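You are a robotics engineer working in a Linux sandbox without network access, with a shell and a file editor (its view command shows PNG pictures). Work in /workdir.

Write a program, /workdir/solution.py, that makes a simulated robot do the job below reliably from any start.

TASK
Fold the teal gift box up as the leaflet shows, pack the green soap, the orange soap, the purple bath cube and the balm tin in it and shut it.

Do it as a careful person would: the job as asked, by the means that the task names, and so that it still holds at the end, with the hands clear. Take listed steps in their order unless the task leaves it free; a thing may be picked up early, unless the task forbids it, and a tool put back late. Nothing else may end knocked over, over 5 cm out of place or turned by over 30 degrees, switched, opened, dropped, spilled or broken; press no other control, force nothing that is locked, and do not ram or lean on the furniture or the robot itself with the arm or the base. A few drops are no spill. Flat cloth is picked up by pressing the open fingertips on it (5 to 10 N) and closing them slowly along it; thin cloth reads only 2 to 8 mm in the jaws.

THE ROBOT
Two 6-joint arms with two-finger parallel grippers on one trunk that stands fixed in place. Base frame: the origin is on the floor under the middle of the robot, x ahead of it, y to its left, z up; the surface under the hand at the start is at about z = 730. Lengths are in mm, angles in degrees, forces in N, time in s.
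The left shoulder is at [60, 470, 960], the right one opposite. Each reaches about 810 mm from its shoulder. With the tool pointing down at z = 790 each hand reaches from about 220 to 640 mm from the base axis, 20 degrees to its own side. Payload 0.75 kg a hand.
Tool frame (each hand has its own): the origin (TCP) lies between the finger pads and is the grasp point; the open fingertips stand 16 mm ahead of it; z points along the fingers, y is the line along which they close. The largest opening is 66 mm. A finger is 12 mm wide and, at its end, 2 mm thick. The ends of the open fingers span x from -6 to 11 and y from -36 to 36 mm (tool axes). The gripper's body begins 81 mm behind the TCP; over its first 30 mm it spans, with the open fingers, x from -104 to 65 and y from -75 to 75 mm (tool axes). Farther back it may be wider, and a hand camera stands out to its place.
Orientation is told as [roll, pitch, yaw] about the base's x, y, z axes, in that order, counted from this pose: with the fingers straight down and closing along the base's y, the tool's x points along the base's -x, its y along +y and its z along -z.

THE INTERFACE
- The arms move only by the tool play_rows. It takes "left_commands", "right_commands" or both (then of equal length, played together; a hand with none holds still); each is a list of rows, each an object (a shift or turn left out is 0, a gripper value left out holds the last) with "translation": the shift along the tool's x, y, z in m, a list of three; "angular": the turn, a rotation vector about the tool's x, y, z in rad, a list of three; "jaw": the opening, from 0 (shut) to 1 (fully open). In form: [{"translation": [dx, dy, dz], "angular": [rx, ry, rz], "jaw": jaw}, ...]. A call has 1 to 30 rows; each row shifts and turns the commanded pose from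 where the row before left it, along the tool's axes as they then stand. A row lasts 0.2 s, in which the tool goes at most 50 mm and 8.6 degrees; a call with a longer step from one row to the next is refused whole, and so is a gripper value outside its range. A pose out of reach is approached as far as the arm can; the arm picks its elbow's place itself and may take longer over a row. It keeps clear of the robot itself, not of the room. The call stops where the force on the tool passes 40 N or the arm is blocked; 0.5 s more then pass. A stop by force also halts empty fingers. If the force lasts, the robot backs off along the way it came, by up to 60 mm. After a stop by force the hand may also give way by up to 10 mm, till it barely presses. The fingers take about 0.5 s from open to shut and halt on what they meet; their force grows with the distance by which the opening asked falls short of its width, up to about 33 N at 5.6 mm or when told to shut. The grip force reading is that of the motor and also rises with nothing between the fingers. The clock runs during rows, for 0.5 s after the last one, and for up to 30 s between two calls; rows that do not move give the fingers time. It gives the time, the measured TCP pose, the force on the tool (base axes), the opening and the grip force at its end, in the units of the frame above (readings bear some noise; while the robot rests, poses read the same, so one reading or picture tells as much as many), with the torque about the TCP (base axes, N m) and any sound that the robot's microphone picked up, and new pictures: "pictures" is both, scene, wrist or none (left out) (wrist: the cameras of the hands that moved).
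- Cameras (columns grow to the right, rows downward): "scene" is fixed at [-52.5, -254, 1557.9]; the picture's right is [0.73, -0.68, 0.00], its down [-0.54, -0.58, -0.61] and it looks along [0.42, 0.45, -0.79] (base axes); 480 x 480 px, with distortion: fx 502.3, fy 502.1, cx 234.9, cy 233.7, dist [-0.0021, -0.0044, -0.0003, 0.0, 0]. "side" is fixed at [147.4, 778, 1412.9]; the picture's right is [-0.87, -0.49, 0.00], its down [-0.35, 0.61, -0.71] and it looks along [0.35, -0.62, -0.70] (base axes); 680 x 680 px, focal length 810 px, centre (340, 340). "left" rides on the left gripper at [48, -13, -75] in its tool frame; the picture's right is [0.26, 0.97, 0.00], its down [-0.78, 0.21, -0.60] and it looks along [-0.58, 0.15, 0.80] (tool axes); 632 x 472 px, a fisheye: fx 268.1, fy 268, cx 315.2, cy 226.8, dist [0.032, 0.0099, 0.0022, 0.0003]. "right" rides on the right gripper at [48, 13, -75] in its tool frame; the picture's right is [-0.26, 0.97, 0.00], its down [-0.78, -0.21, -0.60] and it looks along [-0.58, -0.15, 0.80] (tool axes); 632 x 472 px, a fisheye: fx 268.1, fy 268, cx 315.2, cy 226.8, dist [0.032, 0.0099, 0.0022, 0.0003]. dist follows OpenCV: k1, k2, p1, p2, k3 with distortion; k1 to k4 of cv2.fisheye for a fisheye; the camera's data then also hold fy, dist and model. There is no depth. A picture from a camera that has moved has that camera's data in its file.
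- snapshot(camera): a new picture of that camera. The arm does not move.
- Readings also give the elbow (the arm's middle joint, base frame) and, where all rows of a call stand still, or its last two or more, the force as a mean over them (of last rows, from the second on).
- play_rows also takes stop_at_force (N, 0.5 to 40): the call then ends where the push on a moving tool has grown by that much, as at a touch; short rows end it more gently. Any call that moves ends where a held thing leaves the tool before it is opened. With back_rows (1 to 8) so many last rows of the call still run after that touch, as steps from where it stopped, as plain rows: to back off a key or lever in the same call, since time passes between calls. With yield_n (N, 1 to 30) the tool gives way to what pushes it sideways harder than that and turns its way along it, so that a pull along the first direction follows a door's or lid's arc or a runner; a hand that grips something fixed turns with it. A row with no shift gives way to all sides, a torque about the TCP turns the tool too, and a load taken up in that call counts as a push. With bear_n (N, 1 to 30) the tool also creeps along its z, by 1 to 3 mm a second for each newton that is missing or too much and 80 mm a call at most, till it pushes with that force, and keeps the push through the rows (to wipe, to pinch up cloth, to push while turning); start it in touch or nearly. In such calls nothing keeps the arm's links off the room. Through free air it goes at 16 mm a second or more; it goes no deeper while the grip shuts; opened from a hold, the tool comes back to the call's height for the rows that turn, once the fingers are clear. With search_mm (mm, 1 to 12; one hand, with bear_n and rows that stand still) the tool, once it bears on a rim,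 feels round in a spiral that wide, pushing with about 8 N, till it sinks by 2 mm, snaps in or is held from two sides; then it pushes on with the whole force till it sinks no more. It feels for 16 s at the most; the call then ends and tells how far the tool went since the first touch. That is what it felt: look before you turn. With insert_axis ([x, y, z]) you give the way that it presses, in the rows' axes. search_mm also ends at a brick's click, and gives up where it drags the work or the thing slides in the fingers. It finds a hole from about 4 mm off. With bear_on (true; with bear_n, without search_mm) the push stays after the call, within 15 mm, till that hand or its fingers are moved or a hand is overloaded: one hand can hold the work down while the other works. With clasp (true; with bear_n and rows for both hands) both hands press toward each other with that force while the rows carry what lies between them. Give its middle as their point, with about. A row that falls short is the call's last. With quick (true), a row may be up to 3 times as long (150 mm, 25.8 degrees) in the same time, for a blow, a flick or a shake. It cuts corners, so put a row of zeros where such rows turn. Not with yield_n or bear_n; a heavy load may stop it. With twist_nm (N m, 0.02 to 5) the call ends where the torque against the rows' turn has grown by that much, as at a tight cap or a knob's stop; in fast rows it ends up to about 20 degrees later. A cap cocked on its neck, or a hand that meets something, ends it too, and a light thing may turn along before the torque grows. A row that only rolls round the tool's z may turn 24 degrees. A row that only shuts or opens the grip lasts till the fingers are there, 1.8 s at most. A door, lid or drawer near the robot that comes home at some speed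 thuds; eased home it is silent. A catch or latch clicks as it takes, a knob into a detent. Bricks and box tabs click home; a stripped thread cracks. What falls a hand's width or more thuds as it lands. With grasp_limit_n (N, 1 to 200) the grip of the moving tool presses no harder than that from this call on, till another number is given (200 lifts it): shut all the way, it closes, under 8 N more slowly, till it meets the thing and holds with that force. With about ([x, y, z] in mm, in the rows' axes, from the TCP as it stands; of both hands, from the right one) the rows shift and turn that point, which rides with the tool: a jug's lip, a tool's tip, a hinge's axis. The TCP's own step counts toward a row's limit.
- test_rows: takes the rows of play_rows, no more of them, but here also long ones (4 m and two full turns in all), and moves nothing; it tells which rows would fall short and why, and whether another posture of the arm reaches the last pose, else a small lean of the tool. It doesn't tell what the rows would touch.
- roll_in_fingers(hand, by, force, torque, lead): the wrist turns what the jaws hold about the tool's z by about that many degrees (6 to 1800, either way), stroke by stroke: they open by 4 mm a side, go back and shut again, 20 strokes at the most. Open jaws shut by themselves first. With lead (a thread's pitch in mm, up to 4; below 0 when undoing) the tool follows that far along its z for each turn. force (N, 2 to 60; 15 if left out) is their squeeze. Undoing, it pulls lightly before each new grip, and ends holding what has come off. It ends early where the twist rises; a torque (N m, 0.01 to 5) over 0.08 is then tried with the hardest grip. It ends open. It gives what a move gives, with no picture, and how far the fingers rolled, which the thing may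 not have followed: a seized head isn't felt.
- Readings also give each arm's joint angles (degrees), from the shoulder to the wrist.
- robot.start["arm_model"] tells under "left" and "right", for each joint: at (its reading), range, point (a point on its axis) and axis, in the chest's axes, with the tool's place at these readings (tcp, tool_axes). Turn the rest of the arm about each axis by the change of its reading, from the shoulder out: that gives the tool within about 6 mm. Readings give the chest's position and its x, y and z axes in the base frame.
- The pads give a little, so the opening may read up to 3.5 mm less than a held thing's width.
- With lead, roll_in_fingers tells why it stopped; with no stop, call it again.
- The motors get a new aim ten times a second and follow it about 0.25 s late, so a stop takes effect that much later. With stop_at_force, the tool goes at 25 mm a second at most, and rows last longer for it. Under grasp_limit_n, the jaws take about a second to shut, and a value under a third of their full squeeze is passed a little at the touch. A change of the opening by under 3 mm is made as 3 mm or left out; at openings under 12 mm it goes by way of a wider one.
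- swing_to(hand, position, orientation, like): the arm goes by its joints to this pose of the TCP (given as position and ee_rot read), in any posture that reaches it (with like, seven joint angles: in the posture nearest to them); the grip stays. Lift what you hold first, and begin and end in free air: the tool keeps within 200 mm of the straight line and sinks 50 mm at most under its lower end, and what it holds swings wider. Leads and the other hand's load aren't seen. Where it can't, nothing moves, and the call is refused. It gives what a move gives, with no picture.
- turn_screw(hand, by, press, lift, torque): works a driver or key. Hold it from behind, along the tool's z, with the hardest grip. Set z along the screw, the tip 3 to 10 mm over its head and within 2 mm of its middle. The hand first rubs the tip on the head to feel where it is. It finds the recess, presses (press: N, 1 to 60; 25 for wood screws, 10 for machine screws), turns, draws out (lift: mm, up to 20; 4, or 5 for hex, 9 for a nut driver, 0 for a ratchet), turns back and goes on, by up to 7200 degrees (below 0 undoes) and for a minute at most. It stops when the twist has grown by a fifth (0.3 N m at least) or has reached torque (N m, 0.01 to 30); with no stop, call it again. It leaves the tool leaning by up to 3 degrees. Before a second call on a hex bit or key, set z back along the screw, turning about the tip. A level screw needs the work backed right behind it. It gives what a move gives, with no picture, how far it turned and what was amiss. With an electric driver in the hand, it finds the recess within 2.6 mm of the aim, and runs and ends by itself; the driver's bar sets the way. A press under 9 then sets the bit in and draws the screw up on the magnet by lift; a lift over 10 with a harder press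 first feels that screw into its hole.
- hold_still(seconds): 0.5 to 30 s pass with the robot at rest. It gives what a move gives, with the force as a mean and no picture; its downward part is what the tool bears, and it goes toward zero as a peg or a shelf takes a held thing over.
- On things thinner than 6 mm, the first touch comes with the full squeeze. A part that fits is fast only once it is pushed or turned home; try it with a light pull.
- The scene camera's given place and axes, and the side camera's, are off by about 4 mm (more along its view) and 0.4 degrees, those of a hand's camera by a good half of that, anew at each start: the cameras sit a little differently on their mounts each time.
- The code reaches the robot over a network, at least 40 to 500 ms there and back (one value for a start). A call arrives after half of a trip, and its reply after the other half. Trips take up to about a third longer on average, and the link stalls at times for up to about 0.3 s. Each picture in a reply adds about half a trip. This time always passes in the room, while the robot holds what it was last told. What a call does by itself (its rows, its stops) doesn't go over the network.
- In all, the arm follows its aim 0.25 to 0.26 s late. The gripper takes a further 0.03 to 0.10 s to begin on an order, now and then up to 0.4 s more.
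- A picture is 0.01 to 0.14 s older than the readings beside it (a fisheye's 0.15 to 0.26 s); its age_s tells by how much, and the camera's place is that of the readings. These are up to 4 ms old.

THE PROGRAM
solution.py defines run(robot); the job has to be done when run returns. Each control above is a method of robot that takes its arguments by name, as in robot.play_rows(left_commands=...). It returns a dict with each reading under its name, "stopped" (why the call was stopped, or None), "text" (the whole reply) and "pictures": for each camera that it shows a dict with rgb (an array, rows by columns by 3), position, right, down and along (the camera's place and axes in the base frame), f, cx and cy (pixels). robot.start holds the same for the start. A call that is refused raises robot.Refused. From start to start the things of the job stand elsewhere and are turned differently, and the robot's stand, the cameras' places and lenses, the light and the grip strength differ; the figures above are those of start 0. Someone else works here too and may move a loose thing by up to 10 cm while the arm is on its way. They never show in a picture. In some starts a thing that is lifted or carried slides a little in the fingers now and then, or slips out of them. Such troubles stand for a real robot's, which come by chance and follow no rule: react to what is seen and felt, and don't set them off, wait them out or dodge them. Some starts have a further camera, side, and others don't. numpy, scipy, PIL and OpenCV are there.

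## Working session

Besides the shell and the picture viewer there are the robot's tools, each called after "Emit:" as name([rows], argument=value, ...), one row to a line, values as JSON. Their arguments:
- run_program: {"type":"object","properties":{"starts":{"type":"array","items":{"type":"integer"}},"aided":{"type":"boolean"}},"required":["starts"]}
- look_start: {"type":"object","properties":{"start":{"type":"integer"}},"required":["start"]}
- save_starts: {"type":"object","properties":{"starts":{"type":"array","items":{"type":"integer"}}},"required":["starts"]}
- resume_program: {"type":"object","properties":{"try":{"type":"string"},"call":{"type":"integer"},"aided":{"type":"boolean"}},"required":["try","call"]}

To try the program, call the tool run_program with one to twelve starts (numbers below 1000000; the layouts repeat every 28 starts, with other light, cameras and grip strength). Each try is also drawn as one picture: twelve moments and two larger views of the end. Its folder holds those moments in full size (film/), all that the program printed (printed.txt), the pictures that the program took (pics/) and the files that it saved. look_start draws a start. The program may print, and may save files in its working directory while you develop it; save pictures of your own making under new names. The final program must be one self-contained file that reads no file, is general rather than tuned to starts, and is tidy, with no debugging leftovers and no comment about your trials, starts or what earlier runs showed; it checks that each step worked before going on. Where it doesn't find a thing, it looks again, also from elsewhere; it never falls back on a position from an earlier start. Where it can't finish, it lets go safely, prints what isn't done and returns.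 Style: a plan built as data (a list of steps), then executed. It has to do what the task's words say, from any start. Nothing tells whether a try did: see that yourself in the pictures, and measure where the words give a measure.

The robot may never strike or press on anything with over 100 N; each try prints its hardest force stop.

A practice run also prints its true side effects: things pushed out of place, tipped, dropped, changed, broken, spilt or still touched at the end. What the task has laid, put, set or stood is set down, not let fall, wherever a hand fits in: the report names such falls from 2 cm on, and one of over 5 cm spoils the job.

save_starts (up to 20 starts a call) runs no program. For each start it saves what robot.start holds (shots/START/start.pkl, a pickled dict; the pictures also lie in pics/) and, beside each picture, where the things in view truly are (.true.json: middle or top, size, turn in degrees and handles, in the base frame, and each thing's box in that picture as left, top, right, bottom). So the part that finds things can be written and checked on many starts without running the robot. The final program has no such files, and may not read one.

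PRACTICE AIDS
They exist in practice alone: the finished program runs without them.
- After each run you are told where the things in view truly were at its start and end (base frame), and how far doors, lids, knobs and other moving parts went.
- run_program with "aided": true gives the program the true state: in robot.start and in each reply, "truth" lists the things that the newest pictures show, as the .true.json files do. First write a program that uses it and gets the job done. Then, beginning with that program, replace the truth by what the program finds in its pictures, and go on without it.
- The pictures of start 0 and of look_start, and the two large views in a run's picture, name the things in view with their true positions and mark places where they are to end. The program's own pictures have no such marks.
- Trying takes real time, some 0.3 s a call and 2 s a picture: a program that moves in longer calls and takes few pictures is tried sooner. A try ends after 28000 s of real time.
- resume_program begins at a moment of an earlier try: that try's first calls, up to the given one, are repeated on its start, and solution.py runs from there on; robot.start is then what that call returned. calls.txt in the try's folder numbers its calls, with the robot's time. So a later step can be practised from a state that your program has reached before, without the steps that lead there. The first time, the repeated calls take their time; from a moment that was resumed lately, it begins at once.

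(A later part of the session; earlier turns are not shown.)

```bash
cd /workdir; ls; ls src dev; wc -l src/*.py; cat src/a_geometry.py src/b_blank.py
```

```text
dev
geo.py
pics
runs
shots
solution.py
src
start0
summ.py
dev:
__pycache__
base.py
calib.py
cam.py
draw.py
hull.py
kin.py
lib.py
mock.py
model.py
pr.sh
rig.py
sheet.py
skills0.py
skills1.py
skills2.py
skills3.py
src_old
t1.py
t2.py
t3.py
t4.py
t5.py
tops.py

src:
a_geometry.py
b_blank.py
c_picture.py
d_world.py
e_motion.py
f_survey.py
g_handling.py
h_folding.py
i_packing.py
z_plan.py
  157 src/a_geometry.py
  100 src/b_blank.py
  105 src/c_picture.py
  209 src/d_world.py
  271 src/e_motion.py
   74 src/f_survey.py
  224 src/g_handling.py
  434 src/h_folding.py
  119 src/i_packing.py
   65 src/z_plan.py
 1758 total
import re
import time

import cv2
import numpy as np
from scipy.spatial.transform import Rotation

X, Y, Z = np.eye(3)
TABLE = 730.0
HANDS = LEFT, RIGHT = "left", "right"


def vec(*values):
    return np.array(values, float)


def norm(v):
    return np.linalg.norm(v, axis=-1)


def sin(degrees):
    return np.sin(np.radians(degrees))


def cos(degrees):
    return np.cos(np.radians(degrees))


def polar(radius, degrees):
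    """A point in the plane across the x axis, at an angle from y toward z."""
    return radius * vec(0, cos(degrees), sin(degrees))


def shift(x=0.0, y=0.0, z=0.0):
    pose = np.eye(4)
    pose[:3, 3] = x, y, z
    return pose


def turn(axis, degrees=None, about=None):
    """Rotation about an axis through a point; with no angle, the axis is a rotation vector in degrees."""
    size = float(np.linalg.norm(axis))
    pose = np.eye(4)
    if size < 1e-12:
        return pose
    x, y, z = np.asarray(axis, float) / size
    angle = np.radians(size if degrees is None else degrees)
    cross = np.array([[0, -z, y], [z, 0, -x], [-y, x, 0]])
    pose[:3, :3] += np.sin(angle) * cross + (1 - np.cos(angle)) * cross @ cross
    if about is not None:
        pose[:3, 3] = about - pose[:3, :3] @ about
    return pose


def frame(axes, origin):
    """Pose from three nearly orthogonal axes and an origin."""
    u, _, v = np.linalg.svd(np.array(axes, float).T)
    pose = shift(*origin)
    pose[:3, :3] = u @ v
    return pose


def inverse(pose):
    out = np.eye(4)
    out[:3, :3] = pose[:3, :3].T
    out[:3, 3] = -pose[:3, :3].T @ pose[:3, 3]
    return out


def apply(pose, points):
    return np.asarray(points, float) @ pose[:3, :3].T + pose[:3, 3]


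def difference(a, b):
    """Shift (mm) and rotation vector (degrees) that take pose a to pose b."""
    return b[:3, 3] - a[:3, 3], Rotation.from_matrix(b[:3, :3] @ a[:3, :3].T).as_rotvec(degrees=True)


def displaced(pose, move, spin=(0, 0, 0)):
    return shift(*move) @ turn(spin, about=pose[:3, 3]) @ pose


def line(a, b, step=30.0, swing=6.0):
    """Evenly spaced poses after a, up to b."""
    move, spin = difference(a, b)
    count = int(np.ceil(max(norm(move) / step, norm(spin) / swing, 1e-6)))
    return [displaced(a, move * k / count, spin * k / count) for k in range(1, count + 1)]


def steps(first, last, size):
    """Evenly spaced values after first, up to last."""
    return np.linspace(first, last, int(np.ceil(max(abs(last - first) / size, 1e-6))) + 1)[1:]


def wrap(degrees):
    return (degrees + 180.0) % 360.0 - 180.0


DOWN = turn(Y, 180)
TIP = shift(3.5, 0, 16)
JOINTS = [0, 1, 3, 4, 5, 6]


def tool(x, y, z, yaw=0.0, lean_x=0.0, lean_y=0.0):
    """Fingertips at a point, pointing down, turned by yaw and with the wrist leaning toward x and y."""
    return shift(x, y, z) @ turn((-lean_y, lean_x, 0)) @ turn(Z, yaw) @ DOWN


class Chain:
    """Kinematics of one arm, from joint angles in degrees to the frame between the fingertips."""

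    def __init__(self, model, chest):
        self.at = vec(*model["at"])[JOINTS]
        self.points = np.array(model["point"])[JOINTS] + chest
        self.axes = np.array(model["axis"])[JOINTS]
        self.axes /= norm(self.axes)[:, None]
        self.limits = np.array(model["range"])[JOINTS]
        self.tip = frame(model["tool_axes"], model["tcp"] + chest) @ TIP
        self.shoulder = self.points[1]

    def forward(self, q):
        pose, points, axes = np.eye(4), [], []
        for point, axis, angle in zip(self.points, self.axes, q - self.at):
            points.append(apply(pose, point))
            axes.append(pose[:3, :3] @ axis)
            pose = pose @ turn(axis, angle, point)
        return pose @ self.tip, np.array(points), np.array(axes)

    def solve(self, goal, q=None):
        """Joint angles for a pose, near q or in the ordinary posture, and what is left of the distance."""
        fresh = q is None
        q = self.seed(goal) if fresh else q.copy()
        for _ in range(25):
            pose, points, axes = self.forward(q)
            move, spin = difference(pose, goal)
            error = np.r_[move, 3.5 * spin]
            if norm(error) < 0.02:
                break
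            slope = np.hstack([np.radians(np.cross(axes, pose[:3, 3] - points)), 3.5 * axes]).T
            change = np.linalg.solve(slope.T @ slope + 0.006 * np.eye(6), slope.T @ error)
            q += change * min(1.0, 25.0 / np.abs(change).max())
        if fresh:
            q[5] = wrap(q[5])
        return q, norm(error)

    def seed(self, goal):
        q = vec(self.at[0], 35, 85, 0, 60, 0)
        now = self.forward(q)[0][:3, 3] - self.shoulder
        wanted = apply(goal, (0, 0, -216)) - self.shoulder
        q[0] += self.axes[0, 2] * wrap(np.degrees(np.arctan2(wanted[1], wanted[0]) - np.arctan2(now[1], now[0])))
        pose, _, axes = self.forward(q)
        q[5] = np.degrees(np.arctan2(np.cross(pose[:3, 0], goal[:3, 0]) @ axes[5], pose[:3, 0] @ goal[:3, 0]))
        return q

    def margin(self, q):
        """Degrees left before the nearest joint limit or the wrist's straight posture."""
        return min((q - self.limits[:, 0]).min(), (self.limits[:, 1] - q).min(), q[4] - 10, q[2] - 16)
CARD = 1.5


def mirrored(outline):
    return [(-x, y) for x, y in outline][::-1]


def symmetric(outline):
    return outline + mirrored(outline)


SIDE = [(91, -57.2), (145, -57.2), (145, 57.2), (91, 57.2)]
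BACK_EAR = [(93.7, 57.2), (143.5, 57.2), (143.5, 96), (133.5, 116.3), (93.7, 116.3)]
FRONT_EAR = [(x, -y) for x, y in BACK_EAR][::-1]
WING = [(87.3, 119), (96, 120.5), (105, 126.3), (115, 137), (125, 152.3), (134.5, 170.5), (134.5, 202.5), (87.3, 220.5)]

# The blank laid flat, seen from its inside: x along the base, y toward the lid.
# Each panel has its parent, a point on its crease, the crease's axis and its outline.
PANELS = {
    "base": (None, (0, 0), (1, 0), symmetric([(91, -59.6), (91, 59.6)])),
    "right side": ("base", (91, 0), (0, -1), SIDE),
    "left side": ("base", (-91, 0), (0, 1), mirrored(SIDE)),
    "right front ear": ("right side", (118, -57.2), (-1, 0), FRONT_EAR),
    "left front ear": ("left side", (-118, -57.2), (-1, 0), mirrored(FRONT_EAR)),
    "right back ear": ("right side", (118, 57.2), (1, 0), BACK_EAR),
    "left back ear": ("left side", (-118, 57.2), (1, 0), mirrored(BACK_EAR)),
    "front wall": ("base", (0, -59.6), (-1, 0), symmetric([(91.5, -113.5), (91.5, -59.6)])),
    "wall top": ("front wall", (0, -113.5), (-1, 0), symmetric([(89, -118.4), (89, -113.5)])),
    "inner wall": ("wall top", (0, -118.4), (-1, 0), symmetric([(86, -171.5), (88.7, -118.4)])),
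    "back wall": ("base", (0, 59.6), (1, 0), symmetric([(91, 59.6), (91, 113.5)])),
    "lid": ("back wall", (0, 113.5), (1, 0), symmetric([(87.3, 113.5), (87.3, 225.2)])),
    "lid flap": ("lid", (0, 225.2), (1, 0), symmetric([(83, 225.2), (72, 272)])),
    "right lid wing": ("lid", (87.3, 186.5), (0, -1), WING),
    "left lid wing": ("lid", (-87.3, 186.5), (0, 1), mirrored(WING)),
}
NAMES = list(PANELS)
INDEX = {name: i for i, name in enumerate(NAMES)}
PARENT = [INDEX.get(PANELS[name][0]) for name in NAMES]
# A crease's frame has x along the crease, y toward the panel and z out of the parent's inside face.
CREASE = [frame([(*axis, 0), (-axis[1], axis[0], 0), Z], (*point, 0)) for _, point, axis, _ in PANELS.values()]

LENGTH = {name: apply(inverse(CREASE[INDEX[name]]), [(x, y, 0) for x, y in PANELS[name][3]])[:, 1].max() for name in NAMES}


def carried_by():
    """For each panel, which creases move it."""
    table = np.eye(len(NAMES), dtype=bool)
    for i in range(1, len(NAMES)):
        table[i] |= table[PARENT[i]]
    return table[:, 1:]


def borders():
    """Per panel its bounding lines; and points along all outlines, with their outward normals and panels."""
    lines = np.zeros((len(NAMES), 8, 3))
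    lines[:, :, 2] = -1e3
    points, normals, owners = [], [], []
    for i, name in enumerate(NAMES):
        outline = np.array(PANELS[name][3], float)
        for j, (a, b) in enumerate(zip(outline, np.roll(outline, -1, 0))):
            normal = vec(b[1] - a[1], a[0] - b[0]) / norm(b - a)
            lines[i, j] = *normal, -normal @ a
            count = max(1, int(norm(b - a) / 5))
            for k in range(count):
                x, y = a + (b - a) * (k + 0.5) / count
                if y < -171 and 30 < abs(x) < 71:
                    if not 37 < abs(x) < 64:
                        continue
                    y -= 2.3
                points.append((x, y, 0))
                normals.append((*normal, 0))
                owners.append(i)
    return lines, np.array(points), np.array(normals), np.array(owners)


CARRIED = carried_by()
BOUNDS, EDGE_POINTS, EDGE_NORMALS, EDGE_OWNERS = borders()


def placed_panels(base, angles):
    """For each panel, the pose that takes flat coordinates to the room."""
    poses = [base]
    for i in range(1, len(NAMES)):
        poses.append(poses[PARENT[i]] @ turn(CREASE[i][:3, 0], angles[i - 1], CREASE[i][:3, 3]))
    return np.array(poses)


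def cast(poses, origin, rays, chosen=slice(None)):
    """How far along each ray each panel is met; infinite where it is missed."""
    poses, bounds = poses[chosen], BOUNDS[chosen]
    start = np.einsum("pji,pj->pi", poses[:, :3, :3], origin - poses[:, :3, 3])
    way = rays @ poses[:, :3, :3]
    depth = -start[:, None, 2] / np.where(np.abs(way[..., 2]) < 1e-9, 1e-9, way[..., 2])
    hit = start[:, None, :2] + depth[..., None] * way[..., :2]
    outside = (hit @ bounds[:, :, :2].transpose(0, 2, 1) + bounds[:, None, :, 2]).max(2)
    return np.where((outside < 0) & (depth > 0), depth, np.inf)


def edge_points(poses):
    return np.einsum("nij,nj->ni", poses[EDGE_OWNERS, :3, :3], EDGE_POINTS) + poses[EDGE_OWNERS, :3, 3]
```

```bash
cd /workdir; cat src/c_picture.py src/d_world.py
```

```text
class Picture:
    """One picture with its lens; the camera's frame has x to the right, y down and z along the view."""

    def __init__(self, data):
        self.pose = frame([data["right"], data["down"], data["along"]], data["position"])
        self.focus = vec(data["f"], data.get("fy", data["f"]))
        self.centre = vec(data["cx"], data["cy"])
        self.fisheye = data.get("model") == "fisheye"
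        dist = np.zeros(5) if data.get("dist") is None else data["dist"]
        self.radial = dist[:4] if self.fisheye else [dist[0], dist[1], dist[4], 0.0]
        self.rgb = np.asarray(data["rgb"], np.float32)
        self.bright = self.rgb.max(2)
        self.cyan = self.rgb[..., 1:].min(2) - self.rgb[..., 0]
        smooth = cv2.GaussianBlur(self.rgb, (0, 0), 0.7)
        blue_green = smooth[..., 1:].min(2)
        teal = (blue_green - smooth[..., 0]) / (blue_green + 20)
        lit = (smooth.max(2) > 0.3 * np.percentile(self.bright, 90)) | (teal > 0.27)
        # 1 on the teal card, -1 on anything else, 0 where the robot or darkness hides the view.
        self.card = np.clip((teal - 0.1) / 0.08, -1, 1) * lit

    def hide_fingers(self, mount, width):
        for sign in (1, -1):
            corners = [(x, sign * (width / 2 + y), -h) for h in (-0.5, 25, 50, 70)
                       for x in (-5.5 - 0.36 * h, 5.5 + 0.22 * h) for y in (-0.7, 3.4 + 0.42 * h)]
            outline = cv2.convexHull(self.pixels(apply(inverse(mount), corners)).astype(np.int32))
            cv2.fillConvexPoly(self.card, outline, 0.0)

    def stretch(self, radius):
        square = np.minimum(radius * radius, 3.0)
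        a, b, c, d = self.radial
        return 1 + square * (a + square * (b + square * (c + square * d)))

    def pixels(self, points):
        off = norm(points[..., :2]) + 1e-9
        radius = np.arctan2(off, points[..., 2]) if self.fisheye else off / np.maximum(points[..., 2], 1.0)
        return points[..., :2] * (radius * self.stretch(radius) / off)[..., None] * self.focus + self.centre

    def rays(self, pixels):
        flat = (pixels - self.centre) / self.focus
        seen = norm(flat) + 1e-9
        radius = seen
        for _ in range(5):
            radius = seen / self.stretch(radius)
        angle = radius if self.fisheye else np.arctan(radius)
        return np.concatenate([flat * (np.sin(angle) / seen)[..., None], np.cos(angle)[..., None]], -1)

    def shows(self, points, border=4):
        pixels = self.pixels(points)
        size = vec(*self.bright.shape[::-1])
        return (pixels > border).all(-1) & (pixels < size - border).all(-1) & (points[..., 2] > 0.15 * norm(points))


def sample(image, pixels):
    grid = pixels.reshape(-1, pixels.shape[-2], 2).astype(np.float32)
    found = cv2.remap(image, grid[..., 0], grid[..., 1], cv2.INTER_LINEAR, borderValue=0)
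    return found.reshape(pixels.shape[:-1] + image.shape[2:])


def across(picture, points, along, outward):
    """Where edge points are seen, and the edges' outward normals in the picture."""
    pixels = picture.pixels(points)
    tangent = picture.pixels(points + 0.3 * along) - pixels
    normal = tangent[:, ::-1] * (1, -1) / (norm(tangent)[:, None] + 1e-9)
    side = ((picture.pixels(points + 0.3 * outward) - pixels) * normal).sum(1)
    return pixels, normal * np.where(side < 0, -1, 1)[:, None]


def step_place(profiles, index, half):
    """Offset, in samples, of the step in each profile from the given index."""
    part = profiles[np.arange(len(profiles))[:, None], index[:, None] + np.arange(-half, half + 1)]
    rise = part[:, :1] - part[:, -1:]
    share = (part - part[:, -1:]) / np.where(np.abs(rise) < 1, 1, rise)
    return np.clip(share, 0, 1).sum(1) - 0.5 - half


def fit_mount(picture, mount, width):
    """Corrects a hand camera's place from the outline of the dark fingers; gives it with the number of matches."""
    points, along, middles = [], [], []
    for sign in (1, -1):
        for a, b, count in (((4.8, 0, 0), (-4.8, 0, 0), 4), ((-4.8, 0, 0), (-28.1, 6.3, -66), 10),
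                            ((4.8, 2.66, 0), (10.25, 13.1, -26), 8)):
            a, b = ((vec(*end) + Y * width / 2) * (1, sign, 1) for end in (a, b))
            for share in np.linspace(0.2, 0.8, count) if count == 4 else np.linspace(0.06, 0.95, count):
                points.append(a + share * (b - a))
                along.append((b - a) / norm(b - a))
                middles.append((-0.5, sign * (width / 2 + 3), -16))
    axes, given = mount[:3, :3], mount[:3, 3]
    points, along, middles, place = np.array(points), np.array(along), np.array(middles), given
    for span in (16, 12, 6, 3):
        pixels, normal = across(picture, (points - place) @ axes, along @ axes, (points - middles) @ axes)
        offsets = np.arange(-span - 2, span + 2.01, 0.5)
        bright = sample(picture.bright, pixels[:, None] + offsets[:, None] * normal[:, None])
        i = np.arange(4, len(offsets) - 4)
        score = np.where((bright[:, i - 4] < 70) & (bright[:, i + 4] > 90), bright[:, i + 1] - bright[:, i - 1], 0)
        score = score * np.exp(-0.5 * (offsets[i] / span) ** 2)
        best, found = score.argmax(1) + 4, score.max(1) > 10
        target = pixels + normal * (offsets[best] + 0.5 * step_place(bright, best, 4))[:, None]
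        for _ in range(4):
            miss, *moved = (((picture.pixels((points - place - 0.01 * way) @ axes) - target) * normal).sum(1)
                            for way in (0 * X, X, Y, Z))
            slope = (np.array(moved) - miss).T / 0.01
            weight = found / ((span / 6) ** 2 + miss ** 2)
            place = place - np.linalg.solve(slope.T @ (slope * weight[:, None]) + np.eye(3) / 6,
                                            slope.T @ (weight * miss) + (place - given) / 6)
    return frame(axes.T, place), int((found & (np.abs(miss) < 0.6)).sum())
BOX, ANGLES = slice(0, 3), slice(3, 17)
ARM = {"left": slice(17, 34), "right": slice(34, 51)}
FOUND = 0.55  # Share of the box's edges that a picture has to confirm.
ARM_SPREAD = vec(0.8, 0.8, 1, 3, 3, 3, 2, 2, 2, 0.2, 0.2, 0.8, 0.8, 0.8, 0.25, 0.25, 0.25)


def screws(axes, points):
    """Velocity fields of turns by one degree."""
    return np.radians(np.hstack([axes, np.cross(points, axes)]))


SLIDES = np.hstack([np.zeros((3, 3)), np.eye(3)])


def lying(x, y, yaw):
    return shift(x, y, TABLE + CARD / 2) @ turn(Z, yaw)


class World:
    """A Kalman filter over the box's place, its creases and the errors of the arms' readings.

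    An arm's error consists of six joint offsets, a shift and a tilt of its foot, and a passing rest.
    """

    def __init__(self, chains):
        self.chains = chains
        self.looks = dict.fromkeys(HANDS, 0)
        self.x = np.zeros(51)
        self.cov = np.diag(np.r_[15, 15, 3, np.full(14, 0.2), ARM_SPREAD, ARM_SPREAD] ** 2)

    def box(self):
        return lying(*self.x[BOX])

    def put(self, pose, mm, degrees):
        """Takes it that the box has been moved to about this pose."""
        self.x[BOX] = *pose[:2, 3], np.degrees(np.arctan2(pose[1, 0], pose[0, 0]))
        self.loosen(mm, degrees)

    def panels(self):
        return placed_panels(self.box(), self.x[ANGLES])

    def angle(self, panel):
        return self.x[2 + INDEX[panel]]

    def spread(self, panel):
        return np.sqrt(np.diag(self.cov))[2 + INDEX[panel]]

    def crease(self, panel):
        return self.panels()[PARENT[INDEX[panel]]] @ CREASE[INDEX[panel]]

    def expect(self, panel, angle, spread):
        i = 2 + INDEX[panel]
        self.cov[i, :] = self.cov[:, i] = 0
        self.x[i], self.cov[i, i] = angle, spread ** 2

    def doubt(self, degrees, *panels):
        for panel in panels:
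            self.cov[2 + INDEX[panel], 2 + INDEX[panel]] += degrees ** 2

    def loosen(self, mm, degrees):
        self.cov[BOX, BOX] += np.diag([mm, mm, degrees]) ** 2

    def arm_moved(self, hand, degrees):
        keep = np.exp(-degrees / 40)
        rest = slice(ARM[hand].start + 11, ARM[hand].stop)
        self.x[rest] *= keep
        self.cov[rest, :] *= keep
        self.cov[:, rest] *= keep
        self.cov[rest, rest] += np.diag(ARM_SPREAD[11:] ** 2) * (1 - keep ** 2)

    def foot(self, hand):
        error = self.x[ARM[hand]]
        return shift(*error[6:9]) @ turn((*error[9:11], 0), about=self.chains[hand].shoulder)

    def tip(self, hand, q):
        """Where the fingertips truly are at these joint readings."""
        error = self.x[ARM[hand]]
        return displaced(self.foot(hand) @ self.chains[hand].forward(q + error[:6])[0], error[11:14], error[14:])

    def joints(self, hand, pose, q=None):
        error = self.x[ARM[hand]]
        plain = inverse(self.foot(hand)) @ displaced(pose, -error[11:14], -error[14:])
        q, miss = self.chains[hand].solve(plain, None if q is None else q + error[:6])
        return q - error[:6], miss

    def slopes(self, hand, q, points, owners, gradient):
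        """How each edge point's offset in the picture changes with the state."""
        poses = self.panels()
        creases = np.array([poses[PARENT[i]] @ CREASE[i] for i in range(1, len(NAMES))])
        tip, joints, axes = self.chains[hand].forward(q)
        wrench = np.hstack([np.cross(points, gradient), gradient])
        slopes = np.zeros((len(points), len(self.x)))
        slopes[:, BOX] = wrench @ np.vstack([SLIDES[:2], screws(Z, poses[0, :3, 3])]).T
        slopes[:, ANGLES] = wrench @ screws(creases[:, :3, 0], creases[:, :3, 3]).T * CARRIED[owners]
        slopes[:, ARM[hand]] = -wrench @ np.vstack([screws(axes, joints), SLIDES, screws(np.eye(3)[:2], joints[1]),
                                                    SLIDES, screws(np.eye(3), tip[:3, 3])]).T
        return slopes

    def edges(self, camera):
        """Outline points on the faces turned to the camera, with their directions and outward normals."""
        poses = self.panels()
        points, axes = edge_points(poses), poses[EDGE_OWNERS, :3, :3]
        outward, face = np.einsum("nij,nj->ni", axes, EDGE_NORMALS), axes[:, :, 2]
        points += face * (CARD / 2 * np.sign(((camera[:3, 3] - points) * face).sum(1)))[:, None]
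        return points, np.cross(face, outward), outward

    def outline(self, picture, camera):
        """The edge points in view: their numbers, pixels and normals, and whether no card lies behind them."""
        points, along, outward = self.edges(camera)
        poses, axes, eye = self.panels(), camera[:3, :3], camera[:3, 3]
        local = (points - eye) @ axes
        k = np.flatnonzero(picture.shows(local))
        pixels, normal = across(picture, local[k], along[k] @ axes, outward[k] @ axes)
        inside, on, near, far = (cast(poses, eye, picture.rays(pixels + off * normal) @ axes.T) for off in (-3, 0, 3, 6))
        distance, behind = norm(local[k]), np.minimum(near, far).min(0)
        faced = inside.argmin(0) == EDGE_OWNERS[k]
        keep = (on.min(0) > distance - 4) & np.isfinite(inside.min(0)) & (np.isinf(behind) | faced & (behind > distance + 8))
        return k[keep], pixels[keep], normal[keep], np.isinf(behind[keep])

    def match(self, picture, camera, span):
        """Edge points that the picture shows within span pixels, their places there, and how many it should show."""
        k, pixels, normal, free = self.outline(picture, camera)
        if not len(k):
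            return k, pixels, normal, 0
        offsets = np.arange(-span - 3, span + 3.01, 0.5)
        track = pixels[:, None] + offsets[:, None] * normal[:, None]
        card, cyan = sample(picture.card, track), sample(picture.cyan, track)
        i = np.arange(6, len(offsets) - 6)
        fall = (cyan[:, i - 2] - cyan[:, i + 2]) / (np.maximum(cyan[:, i - 2], cyan[:, i + 2]).clip(0) + 15)
        inside, outside = card[:, i - 6] + card[:, i - 4], card[:, i + 6] + card[:, i + 4]
        strength = np.where(free[:, None], fall * (outside < -0.8), np.abs(fall) * (np.abs(outside) > 0.3) * (span < 9))
        score = np.where((inside > 0.8) & (strength > 0.16), np.abs(cyan[:, i - 1] - cyan[:, i + 1]), 0)
        score = score * np.exp(-0.5 * (offsets[i] / (span + 1)) ** 2)
        best, found = score.argmax(1) + 6, score.max(1) > 1
        target = pixels + normal * (offsets[best] + 0.5 * step_place(cyan, best, 3))[:, None]
        hidden = (card[:, np.abs(offsets) <= 3] == 0).any(1)
        return k[found], target[found], normal[found], int((found | ~hidden).sum())

    def search_place(self, picture, camera, spread):
        """Moves the box to where the outline of its well-known panels fits the picture best."""
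        k, _, normal, free = self.outline(picture, camera)
        known = ~(CARRIED & (np.sqrt(np.diag(self.cov))[ANGLES] > 5)).any(1)[EDGE_OWNERS[k]] & free
        if known.sum() < 20:
            return
        stride = 1 + known.sum() // 150
        points, normal = self.edges(camera)[0][k[known]][::stride], normal[known][::stride]
        grid = np.stack(np.meshgrid(*[np.linspace(-2.8, 2.8, count) for count in (19, 19, 11)]), -1).reshape(-1, 3)
        moves = grid * spread
        reach = 3 + 0.35 * spread[0] * picture.focus[0] / np.median(norm(points - camera[:3, 3]))
        arms = (points[:, :2] - self.x[:2]) @ (1, 1j)
        flat = arms * np.exp(1j * np.radians(moves[:, 2:])) + ((moves[:, :2] + self.x[:2]) @ (1, 1j))[:, None]
        pixels = picture.pixels(apply(inverse(camera), np.stack(np.broadcast_arrays(flat.real, flat.imag, points[:, 2]), -1)))
        blurred = cv2.GaussianBlur(picture.card, (0, 0), reach / 2)
        score = (sample(blurred, pixels - reach * normal) - sample(blurred, pixels + reach * normal)).mean(1)
        self.x[BOX] += moves[(score - 0.012 * norm(grid) ** 2).argmax()]

    def search_angle(self, picture, camera, panel):
        """Turns a panel to the angle at which its edges and its area fit the picture best."""
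        i, mean, spread = 2 + INDEX[panel], self.angle(panel), self.spread(panel)
        angles = np.arange(max(-12, mean - 3 * spread), min(135, mean + 3 * spread), 3.0)
        pixels = np.stack(np.meshgrid(*[np.arange(4, size, 7) for size in picture.card.shape[::-1]]), -1).reshape(-1, 2)
        card, rays = picture.card[pixels[:, 1], pixels[:, 0]], picture.rays(pixels) @ camera[:3, :3].T
        moved = CARRIED[:, INDEX[panel] - 1]
        bare = (card != 0) & np.isinf(cast(self.panels(), camera[:3, 3], rays, ~moved)).all(0)
        scores = []
        for angle in angles:
            self.x[i] = angle
            k, _, _, due = self.match(picture, camera, 3)
            covered = np.isfinite(cast(self.panels(), camera[:3, 3], rays[bare], moved)).any(0)
            scores.append(2 * len(k) - due + 0.25 * card[bare][covered].sum() - 2 * ((angle - mean) / spread) ** 2)
        self.x[i] = angles[np.argmax(scores)]

    def refine(self, hand, q, mount, picture, prior, spans):
        """Fits the whole state to the picture's edges; gives its covariance and the numbers of fitting and due points."""
        knowledge = np.linalg.inv(self.cov)
        for span in spans:
            k, target, normal, due = self.match(picture, self.tip(hand, q) @ mount, span)
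            if len(k) < 12:
                return self.cov, 0, due
            for _ in range(2):
                camera = self.tip(hand, q) @ mount
                points = self.edges(camera)[0][k]
                miss, *moved = (((picture.pixels(apply(inverse(camera), points + 0.05 * way)) - target) * normal).sum(1)
                                for way in (0 * X, X, Y, Z))
                slopes = self.slopes(hand, q, points, EDGE_OWNERS[k], (np.array(moved) - miss).T / 0.05)
                weight = 0.2 / (max(0.7, span / 4) ** 2 + miss ** 2)
                total = knowledge + slopes.T @ (slopes * weight[:, None])
                self.x = self.x - np.linalg.solve(total, slopes.T @ (weight * miss) + knowledge @ (self.x - prior))
        return np.linalg.inv(total), int((np.abs(miss) < 1.5).sum()), due

    def observe(self, hand, q, mount, picture):
        """Takes in a hand camera's picture, if the box is found in it; gives the share of its edges that fit."""
        prior, camera = self.x.copy(), self.tip(hand, q) @ mount
        rough = self.looks[hand] < 3
        spread = np.sqrt(np.diag(self.cov)[BOX] + rough * vec(12, 12, 3) ** 2)
        if spread[:2].max() > 2.5:
            self.search_place(picture, camera, np.maximum(spread, (spread[:2].max(), spread[:2].max(), 1)))
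        unsure = [panel for panel in NAMES[1:] if self.spread(panel) > 5]
        for panel in unsure + unsure[:-1]:
            self.search_angle(picture, camera, panel)
        spans = (30, 20, 12, 6, 3, 3) if rough or spread[0] > 14 else (12, 7, 4, 3, 3)
        cov, fitting, due = self.refine(hand, q, mount, picture, prior, spans)
        share = fitting / max(due, 30)
        if share < FOUND:
            self.x = prior
        else:
            self.cov = cov
            self.looks[hand] += 1
        return share
```

```bash
cd /workdir; cat src/e_motion.py src/f_survey.py
```

```text
OPEN = 66.0
# Degrees by which each joint trails its command, turning backward and forward.
LEADS = np.array([[-0.1, -1.25, -0.55, -0.2, -0.15, -0.25], [0.25, 0.7, 0.2, 0.25, 0.45, 0.25]])
STIFFNESS = vec(2.4, 4.6, 4.0, 0.7, 1.1, 0.3)  # N m per degree

# Corners of the gripper's rail, camera and counterweight; below PLATFORM_TOP they keep beyond PLATFORM_EDGE.
BULK = np.array([(x, y, -h) for xs, ys, hs in (((-36, 28), (-77, 77), (92, 128)), ((-124, 63), (-25, 25), (100, 160)))
                 for x in xs for y in ys for h in hs], float)
PLATFORM_EDGE, PLATFORM_TOP = 190.0, 920.0


class Failed(Exception):
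    """A step could not be done."""


class Arm:
    """One arm's readings and the command that it was last given."""

    def __init__(self, name, start):
        self.name = name
        self.chain = Chain(start["arm_model"][name], vec(*start["chest position"]))
        self.read(start)
        self.forget()
        self.leads, self.trim = LEADS.copy(), np.zeros(6)
        self.mount = self.given_mount = inverse(self.reading) @ Picture(start["pictures"][name]).pose
        self.mount_matches = 30

    def read(self, reply):
        def value(key):
            return np.array(reply[f"{self.name}_{key}"], float)

        tool = shift(*value("position"))
        tool[:3, :3] = Rotation.from_euler("xyz", value("ee_rot"), degrees=True).as_matrix()
        self.reading = tool @ DOWN @ TIP
        self.q = self.chain.solve(self.reading, value("joint angles")[JOINTS])[0]
        self.width, self.grip, self.force = float(value("width")), float(value("grip_force")), value("contact_force")

    def forget(self):
        """After a stop the robot goes on from where the arm is."""
        self.command, self.aim, self.way = self.reading, self.q.copy(), np.zeros(6)
        self.push, self.finger, self.jaw = np.zeros(3), 0.0, None

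    def row(self, q, jaw, push, finger):
        """The row that brings the joints to q, leading each by its friction and by its share of the push."""
        self.way = np.clip(self.way + (q - self.aim) / 0.08, -1, 1)
        self.aim, self.finger = q, finger
        self.push = self.push + (push - self.push) * min(1.0, 9.0 / (norm(push - self.push) + 1e-9))
        tip, points, axes = self.chain.forward(q)
        torque = np.cross(axes, apply(tip, Y * finger) - points) @ self.push / 1000
        way = self.way.copy()
        way[1] = max(way[1], min(0.0, -1 - self.push[2] / 5))
        lead = self.leads.mean(0) + way * (self.leads[1] - self.leads[0]) / 2
        wanted = self.chain.forward(q + lead + self.trim + torque / STIFFNESS)[0] @ inverse(TIP)
        last = self.command @ inverse(TIP)
        move, spin = difference(last, wanted)
        share = min(1.0, 49.0 / (norm(move) + 1e-9), 8.5 / (norm(spin) + 1e-9))
        self.command = displaced(last, share * move, share * spin) @ TIP
        row = {"translation": list(share * move @ last[:3, :3] / 1000),
               "angular": list(np.radians(share * spin @ last[:3, :3]))}
        if jaw is not None and jaw != self.jaw:
            row["jaw"], self.jaw = float(np.clip(jaw / OPEN, 0, 1)), jaw
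        return row

    def learn(self):
        """Refines the leads from where the arm has come to rest in free air."""
        error = np.clip(self.aim - self.q + self.trim, -0.6, 0.6)
        self.leads += 0.3 * error * [self.way < -0.9, self.way > 0.9]
        self.leads = np.clip(self.leads, LEADS - 0.7, LEADS + 0.7)


class Rig:
    """The robot with what is known about the room."""

    def __init__(self, robot):
        self.robot = robot
        self.arms = {hand: Arm(hand, robot.start) for hand in HANDS}
        self.world = World({hand: arm.chain for hand, arm in self.arms.items()})
        self.fixed_cameras = [name for name in robot.start["pictures"] if name not in HANDS]
        self.clearance, self.clicks, self.packed = None, 0, set()
        for hand in HANDS:
            self.check_mount(hand, Picture(robot.start["pictures"][hand]))

    def check_mount(self, hand, picture):
        arm = self.arms[hand]
        if arm.width > OPEN - 1 and arm.mount_matches < 44:
            mount, matches = fit_mount(picture, arm.given_mount, arm.width)
            if matches > arm.mount_matches:
                arm.mount, arm.mount_matches = mount, matches

    def tip(self, hand):
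        return self.world.tip(hand, self.arms[hand].q)

    def goal(self, hand):
        return self.world.tip(hand, self.arms[hand].aim)

    def call(self, control, **arguments):
        reply = getattr(self.robot, control)(**arguments)
        self.clicks += str(reply.get("heard")).count("click")
        if control != "snapshot":
            for hand, arm in self.arms.items():
                before = arm.q
                arm.read(reply)
                self.world.arm_moved(hand, norm(arm.q - before))
        return reply

    def play(self, hand, postures, jaw=None, hold=0, push=(0, 0, 0), finger=0.0, **options):
        """Runs through joint postures; tells whether the run came to its end.

        The push is a force that the tips are to exert, at the place finger along their closing line.
        A run that is stopped while it pushes on purpose, or because card left the jaws, is taken up again.
        """
        arm, push = self.arms[hand], vec(*push)
        jaws = list(jaw) if np.ndim(jaw) else [jaw] * len(postures)
        rows = list(zip(postures, jaws))
        rows += rows[-1:] * hold
        stops = 0
        while rows:
            commands = [arm.row(q, opening, push, finger) for q, opening in rows[:30]]
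            reply = self.call("play_rows", **{hand + "_commands": commands}, **options)
            if any("out of reach" in key for key in reply):
                arm.forget()
                return False
            if not reply["stopped"]:
                rows = rows[30:]
                continue
            stops += 1
            emptied = "left the tool" in reply["stopped"]
            self.recover(hand)
            if stops > 3 or not (emptied or push.any()) or "stop_at_force" in options:
                return False
            row = re.search(r"row (\d+)", reply["stopped"])
            rows = rows[max(0, min(int(row[1]), len(rows)) - 2) if row else 0:]
            push = push if emptied else 0.6 * push
        return True

    def recover(self, hand):
        """A stop ends all commands, so a hand that was holding the work down takes that up again."""
        for name, arm in self.arms.items():
            aim, push, finger = arm.aim, arm.push, arm.finger
            arm.forget()
            if name != hand and push.any():
                self.call("play_rows", **{name + "_commands": [arm.row(aim, None, push, finger) for _ in range(3)]})

    def release(self, hand, opening):
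        """Opens the jaws where they stand, and makes sure of it."""
        for _ in range(3):
            self.stay(hand, jaw=opening, hold=1, grasp_limit_n=200)
            if self.arms[hand].width > opening - 4:
                return
            self.arms[hand].jaw = None
        raise Failed(f"the {hand} jaws don't open")

    def reach(self, hand, poses, q=None):
        """Joint postures along poses, as far as the arm can take them."""
        found = []
        for pose in poses:
            q, miss = self.world.joints(hand, pose, q)
            bulk = apply(pose, BULK)
            cramped = ((bulk[:, 0] < PLATFORM_EDGE) & (bulk[:, 2] < PLATFORM_TOP)).any()
            if miss > 0.5 or cramped or self.arms[hand].chain.margin(q) < 1.2:
                break
            found.append(q)
        return found

    def postures(self, hand, poses, q=None):
        found = self.reach(hand, poses, q)
        if len(found) < len(poses):
            raise Failed(f"a pose is out of the {hand} arm's reach")
        return found

    def effort(self, hand, poses):
        """How awkward it is to go to the first of these poses and through the rest; infinite if it can't be done."""
        arm, found = self.arms[hand], self.reach(hand, poses)
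        if len(found) < len(poses):
            return np.inf
        tight = max(0.0, 9 - min(map(arm.chain.margin, found)))
        return np.abs(np.diff(found, axis=0)).sum() + 0.1 * np.abs(found[0] - arm.aim).sum() + 15 * tight

    def easiest(self, hand, options, poses):
        """Of options, each with its own cost, the one whose poses suit the arm best."""
        efforts = {option: cost + self.effort(hand, poses(option)) for option, cost in options.items()}
        if not np.isfinite(min(efforts.values())):
            raise Failed(f"the work is out of the {hand} arm's reach")
        return min(efforts, key=efforts.get)

    def follow(self, hand, poses, **options):
        """Runs through poses; fails if the arm is stopped on its way."""
        if not self.play(hand, self.postures(hand, poses, self.arms[hand].aim), **options):
            raise Failed(f"the {hand} arm was stopped")

    def move(self, hand, pose, step=30.0, swing=6.0, **options):
        self.follow(hand, line(self.goal(hand), pose, step, swing), **options)

    def stay(self, hand, hold=2, **options):
        self.play(hand, [self.arms[hand].aim], hold=hold, **options)

    def wait(self, seconds):
        self.call("hold_still", seconds=seconds)

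    def sweep(self, hand, start, end):
        """Joint postures straight from one to another, spaced to fit the rows' limits."""
        chain = self.arms[hand].chain
        count = int(np.abs(end - start).max() / 8) + 1
        while True:
            postures = [start + (end - start) * k / count for k in range(count + 1)]
            poses = [chain.forward(q)[0] for q in postures]
            if all(norm(move) < 42 and norm(spin) < 8 for move, spin in map(difference, poses, poses[1:])):
                return postures[1:]
            count += 1 + count // 10

    def travel(self, hand, pose, height=100.0, jaw=None):
        """Goes up to a height over the table, across to a place above the pose and down to it."""
        arm, here = self.arms[hand], self.goal(hand)
        rise, fall = (line(end, shift(z=max(0, TABLE + height - end[2, 3])) @ end) for end in (here, pose))
        rise = self.reach(hand, rise, arm.aim) or [arm.aim]
        last = self.postures(hand, [pose])
        fall = last + self.reach(hand, fall, last[0])
        postures = rise + self.sweep(hand, rise[-1], fall[-1]) + fall[::-1]
        arm.trim = np.zeros(6)
        if not self.play(hand, postures, jaw=[None] * len(rise) + [jaw] * (len(postures) - len(rise)), hold=1):
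            raise Failed(f"the {hand} arm was stopped on its way")

    def withdraw(self, hand, back=0.0, height=120.0):
        """Eases off, draws the fingers back along themselves and lifts them, as far as the arm can."""
        here = self.goal(hand)
        out = shift(z=3) @ here @ shift(z=-back)
        poses = line(here, shift(z=3) @ here, 1.5) + line(shift(z=3) @ here, out, 15)
        poses += line(out, shift(z=max(0, TABLE + height - out[2, 3])) @ out)
        self.play(hand, self.reach(hand, poses, self.arms[hand].aim))

    def picture(self, hand):
        """A picture from the hand once it has come to rest; the picture's place renews the readings."""
        arm = self.arms[hand]
        time.sleep(0.3)
        picture = Picture(self.call("snapshot", camera=hand)["pictures"][hand])
        arm.reading = picture.pose @ inverse(arm.given_mount)
        arm.q = arm.chain.solve(arm.reading, arm.q)[0]
        if not arm.push.any() and arm.grip < 2:
            arm.learn()
        self.check_mount(hand, picture)
        picture.hide_fingers(arm.mount, arm.width)
        return picture

    def fixed_views(self):
        pictures = [Picture(self.call("snapshot", camera=name)["pictures"][name]) for name in self.fixed_cameras]
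        return [(picture, picture.pose) for picture in pictures]

    def view(self, hand):
        """A picture from the hand, with the camera's true pose."""
        picture = self.picture(hand)
        return picture, self.tip(hand) @ self.arms[hand].mount

    def look(self, hand):
        """Measures the box from where the hand is; gives the view, or None if the box isn't found in it."""
        arm, picture = self.arms[hand], self.picture(hand)
        share = self.world.observe(hand, arm.q, arm.mount, picture)
        return (picture, self.tip(hand) @ arm.mount) if share >= FOUND else None

    def settle(self, hand, target, within=2.0, look=False):
        """Brings the tips to target(), which is worked out anew after a look."""
        arm = self.arms[hand]
        for attempt in range(4):
            self.move(hand, target(), step=10, hold=2)
            if look and attempt == 0:
                self.look(hand)
            move, spin = difference(self.tip(hand), target())
            if norm(move) < within and norm(spin) < 0.6 * within:
                return
            arm.trim = np.clip(arm.trim + 0.6 * (arm.aim - arm.q), -0.6, 0.6)
        if norm(move) > within + 5:
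            raise Failed(f"the {hand} hand is held off its place")
CELL = 4.0
GRID = np.stack(np.meshgrid(np.arange(100, 760, CELL), np.arange(-560, 760, CELL), indexing="ij"), -1)
ITEM_HEIGHT, BOARD = 18.0, 8.0
# Length and width of each thing to be packed.
ITEMS = {"green soap": (50, 33), "orange soap": (50, 33), "purple bath cube": (36, 36), "balm tin": (37, 37)}


def from_above(view, image, z, grid=GRID):
    """An image of a view (a picture and its camera's pose), laid out on a level grid; 0 outside the picture."""
    picture, camera = view
    local = apply(inverse(camera), np.dstack([grid, np.full(grid.shape[:2], z)]))
    return sample(image, picture.pixels(local)) * picture.shows(local)


def find_blank(views):
    """Place and turn of the flat blank, and how much of its outline was seen."""
    card = np.clip(sum(from_above(view, view[0].card, TABLE) for view in views), -1, 1).astype(np.float32)
    best = (0.0, None)
    for yaw in range(-180, 180, 3):
        inside = np.zeros((151, 151), np.uint8)
        for *_, outline in PANELS.values():
            corners = np.array(outline) @ turn(Z, yaw)[:2, :2].T / CELL + 75
            cv2.fillConvexPoly(inside, corners[:, ::-1].round().astype(np.int32), 1)
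        near = cv2.dilate(inside, np.ones((15, 15), np.uint8))
        score = cv2.filter2D(card, -1, (2.0 * inside - near) / near.sum(), borderType=cv2.BORDER_CONSTANT)
        if score.max() > best[0]:
            best = (score.max(), vec(*GRID.reshape(-1, 2)[score.argmax()], yaw))
    return best


def likeness(picture, item):
    """How much each pixel has of an item's colour."""
    smooth = cv2.GaussianBlur(picture.rgb, (0, 0), 0.8)
    red, green, blue = np.moveaxis(smooth / (smooth.sum(2, keepdims=True) + 30), 2, 0)
    colour = {
        "green soap": (green - np.maximum(red, blue) + 0.01) / 0.09,
        "orange soap": np.minimum(red - green - 0.06, 2 * (green - blue)) / 0.12 * (smooth[..., 0] > 70),
        "purple bath cube": np.minimum(blue - green - 0.01, 5 * (red - green + 0.02)) / 0.09,
        "balm tin": (red - green - 3 * np.maximum(green - blue, 0) - 0.05) / 0.15,
    }[item]
    return np.clip(colour, 0, 1).astype(np.float32)


def find_item(views, item):
    """The likeliest place of an item within the arms' reach, and how clearly it stands out there."""
    total = 0
    for view in views:
        colour = from_above(view, likeness(view[0], item), TABLE + BOARD + ITEM_HEIGHT / 2)
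        contrast = cv2.GaussianBlur(colour, (0, 0), 3.0) - cv2.GaussianBlur(colour, (0, 0), 8.0)
        total = total + contrast - 0.5 * cv2.GaussianBlur(colour, (0, 0), 14.0)
    total = total * (GRID[..., 0] > 200) * (norm(GRID) < 700)
    return total.max(), GRID.reshape(-1, 2)[total.argmax()]


def map_clearance(views, box, items):
    """For each cell, the distance to the nearest thing that stands on the table."""
    distance = norm(GRID - box[:2, 3])
    bare, odd = np.zeros(GRID.shape[:2], bool), np.zeros(GRID.shape[:2], bool)
    for view in views:
        rgb = cv2.GaussianBlur(view[0].rgb, (0, 0), 1.0)
        warmth = from_above(view, (rgb[..., 0] - rgb[..., 2]) / (rgb[..., 0] + rgb[..., 2] + 10), TABLE)
        card = from_above(view, view[0].card, TABLE)
        ring = (card < -0.9) & (distance < 280)
        if ring.sum() > 200:
            wood = np.median(warmth[ring])
            usual = (warmth > 0.4 * wood) & (warmth < wood + 0.22)
            bare |= (card < -0.9) & usual | (card > 0.9) & (distance < 300)
            odd |= (card < -0.9) & ~usual
    blocked = (odd & ~bare & (GRID[..., 0] > 330)).astype(np.uint8)
    blocked = cv2.morphologyEx(blocked, cv2.MORPH_OPEN, np.ones((5, 5), np.uint8))
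    for place in items:
        blocked[norm(GRID - place) < 62] = 1
    blocked[GRID[..., 0] < 110] = 1
    return CELL * (cv2.distanceTransform(1 - blocked, cv2.DIST_L2, 5) - cv2.distanceTransform(blocked, cv2.DIST_L2, 5))
```

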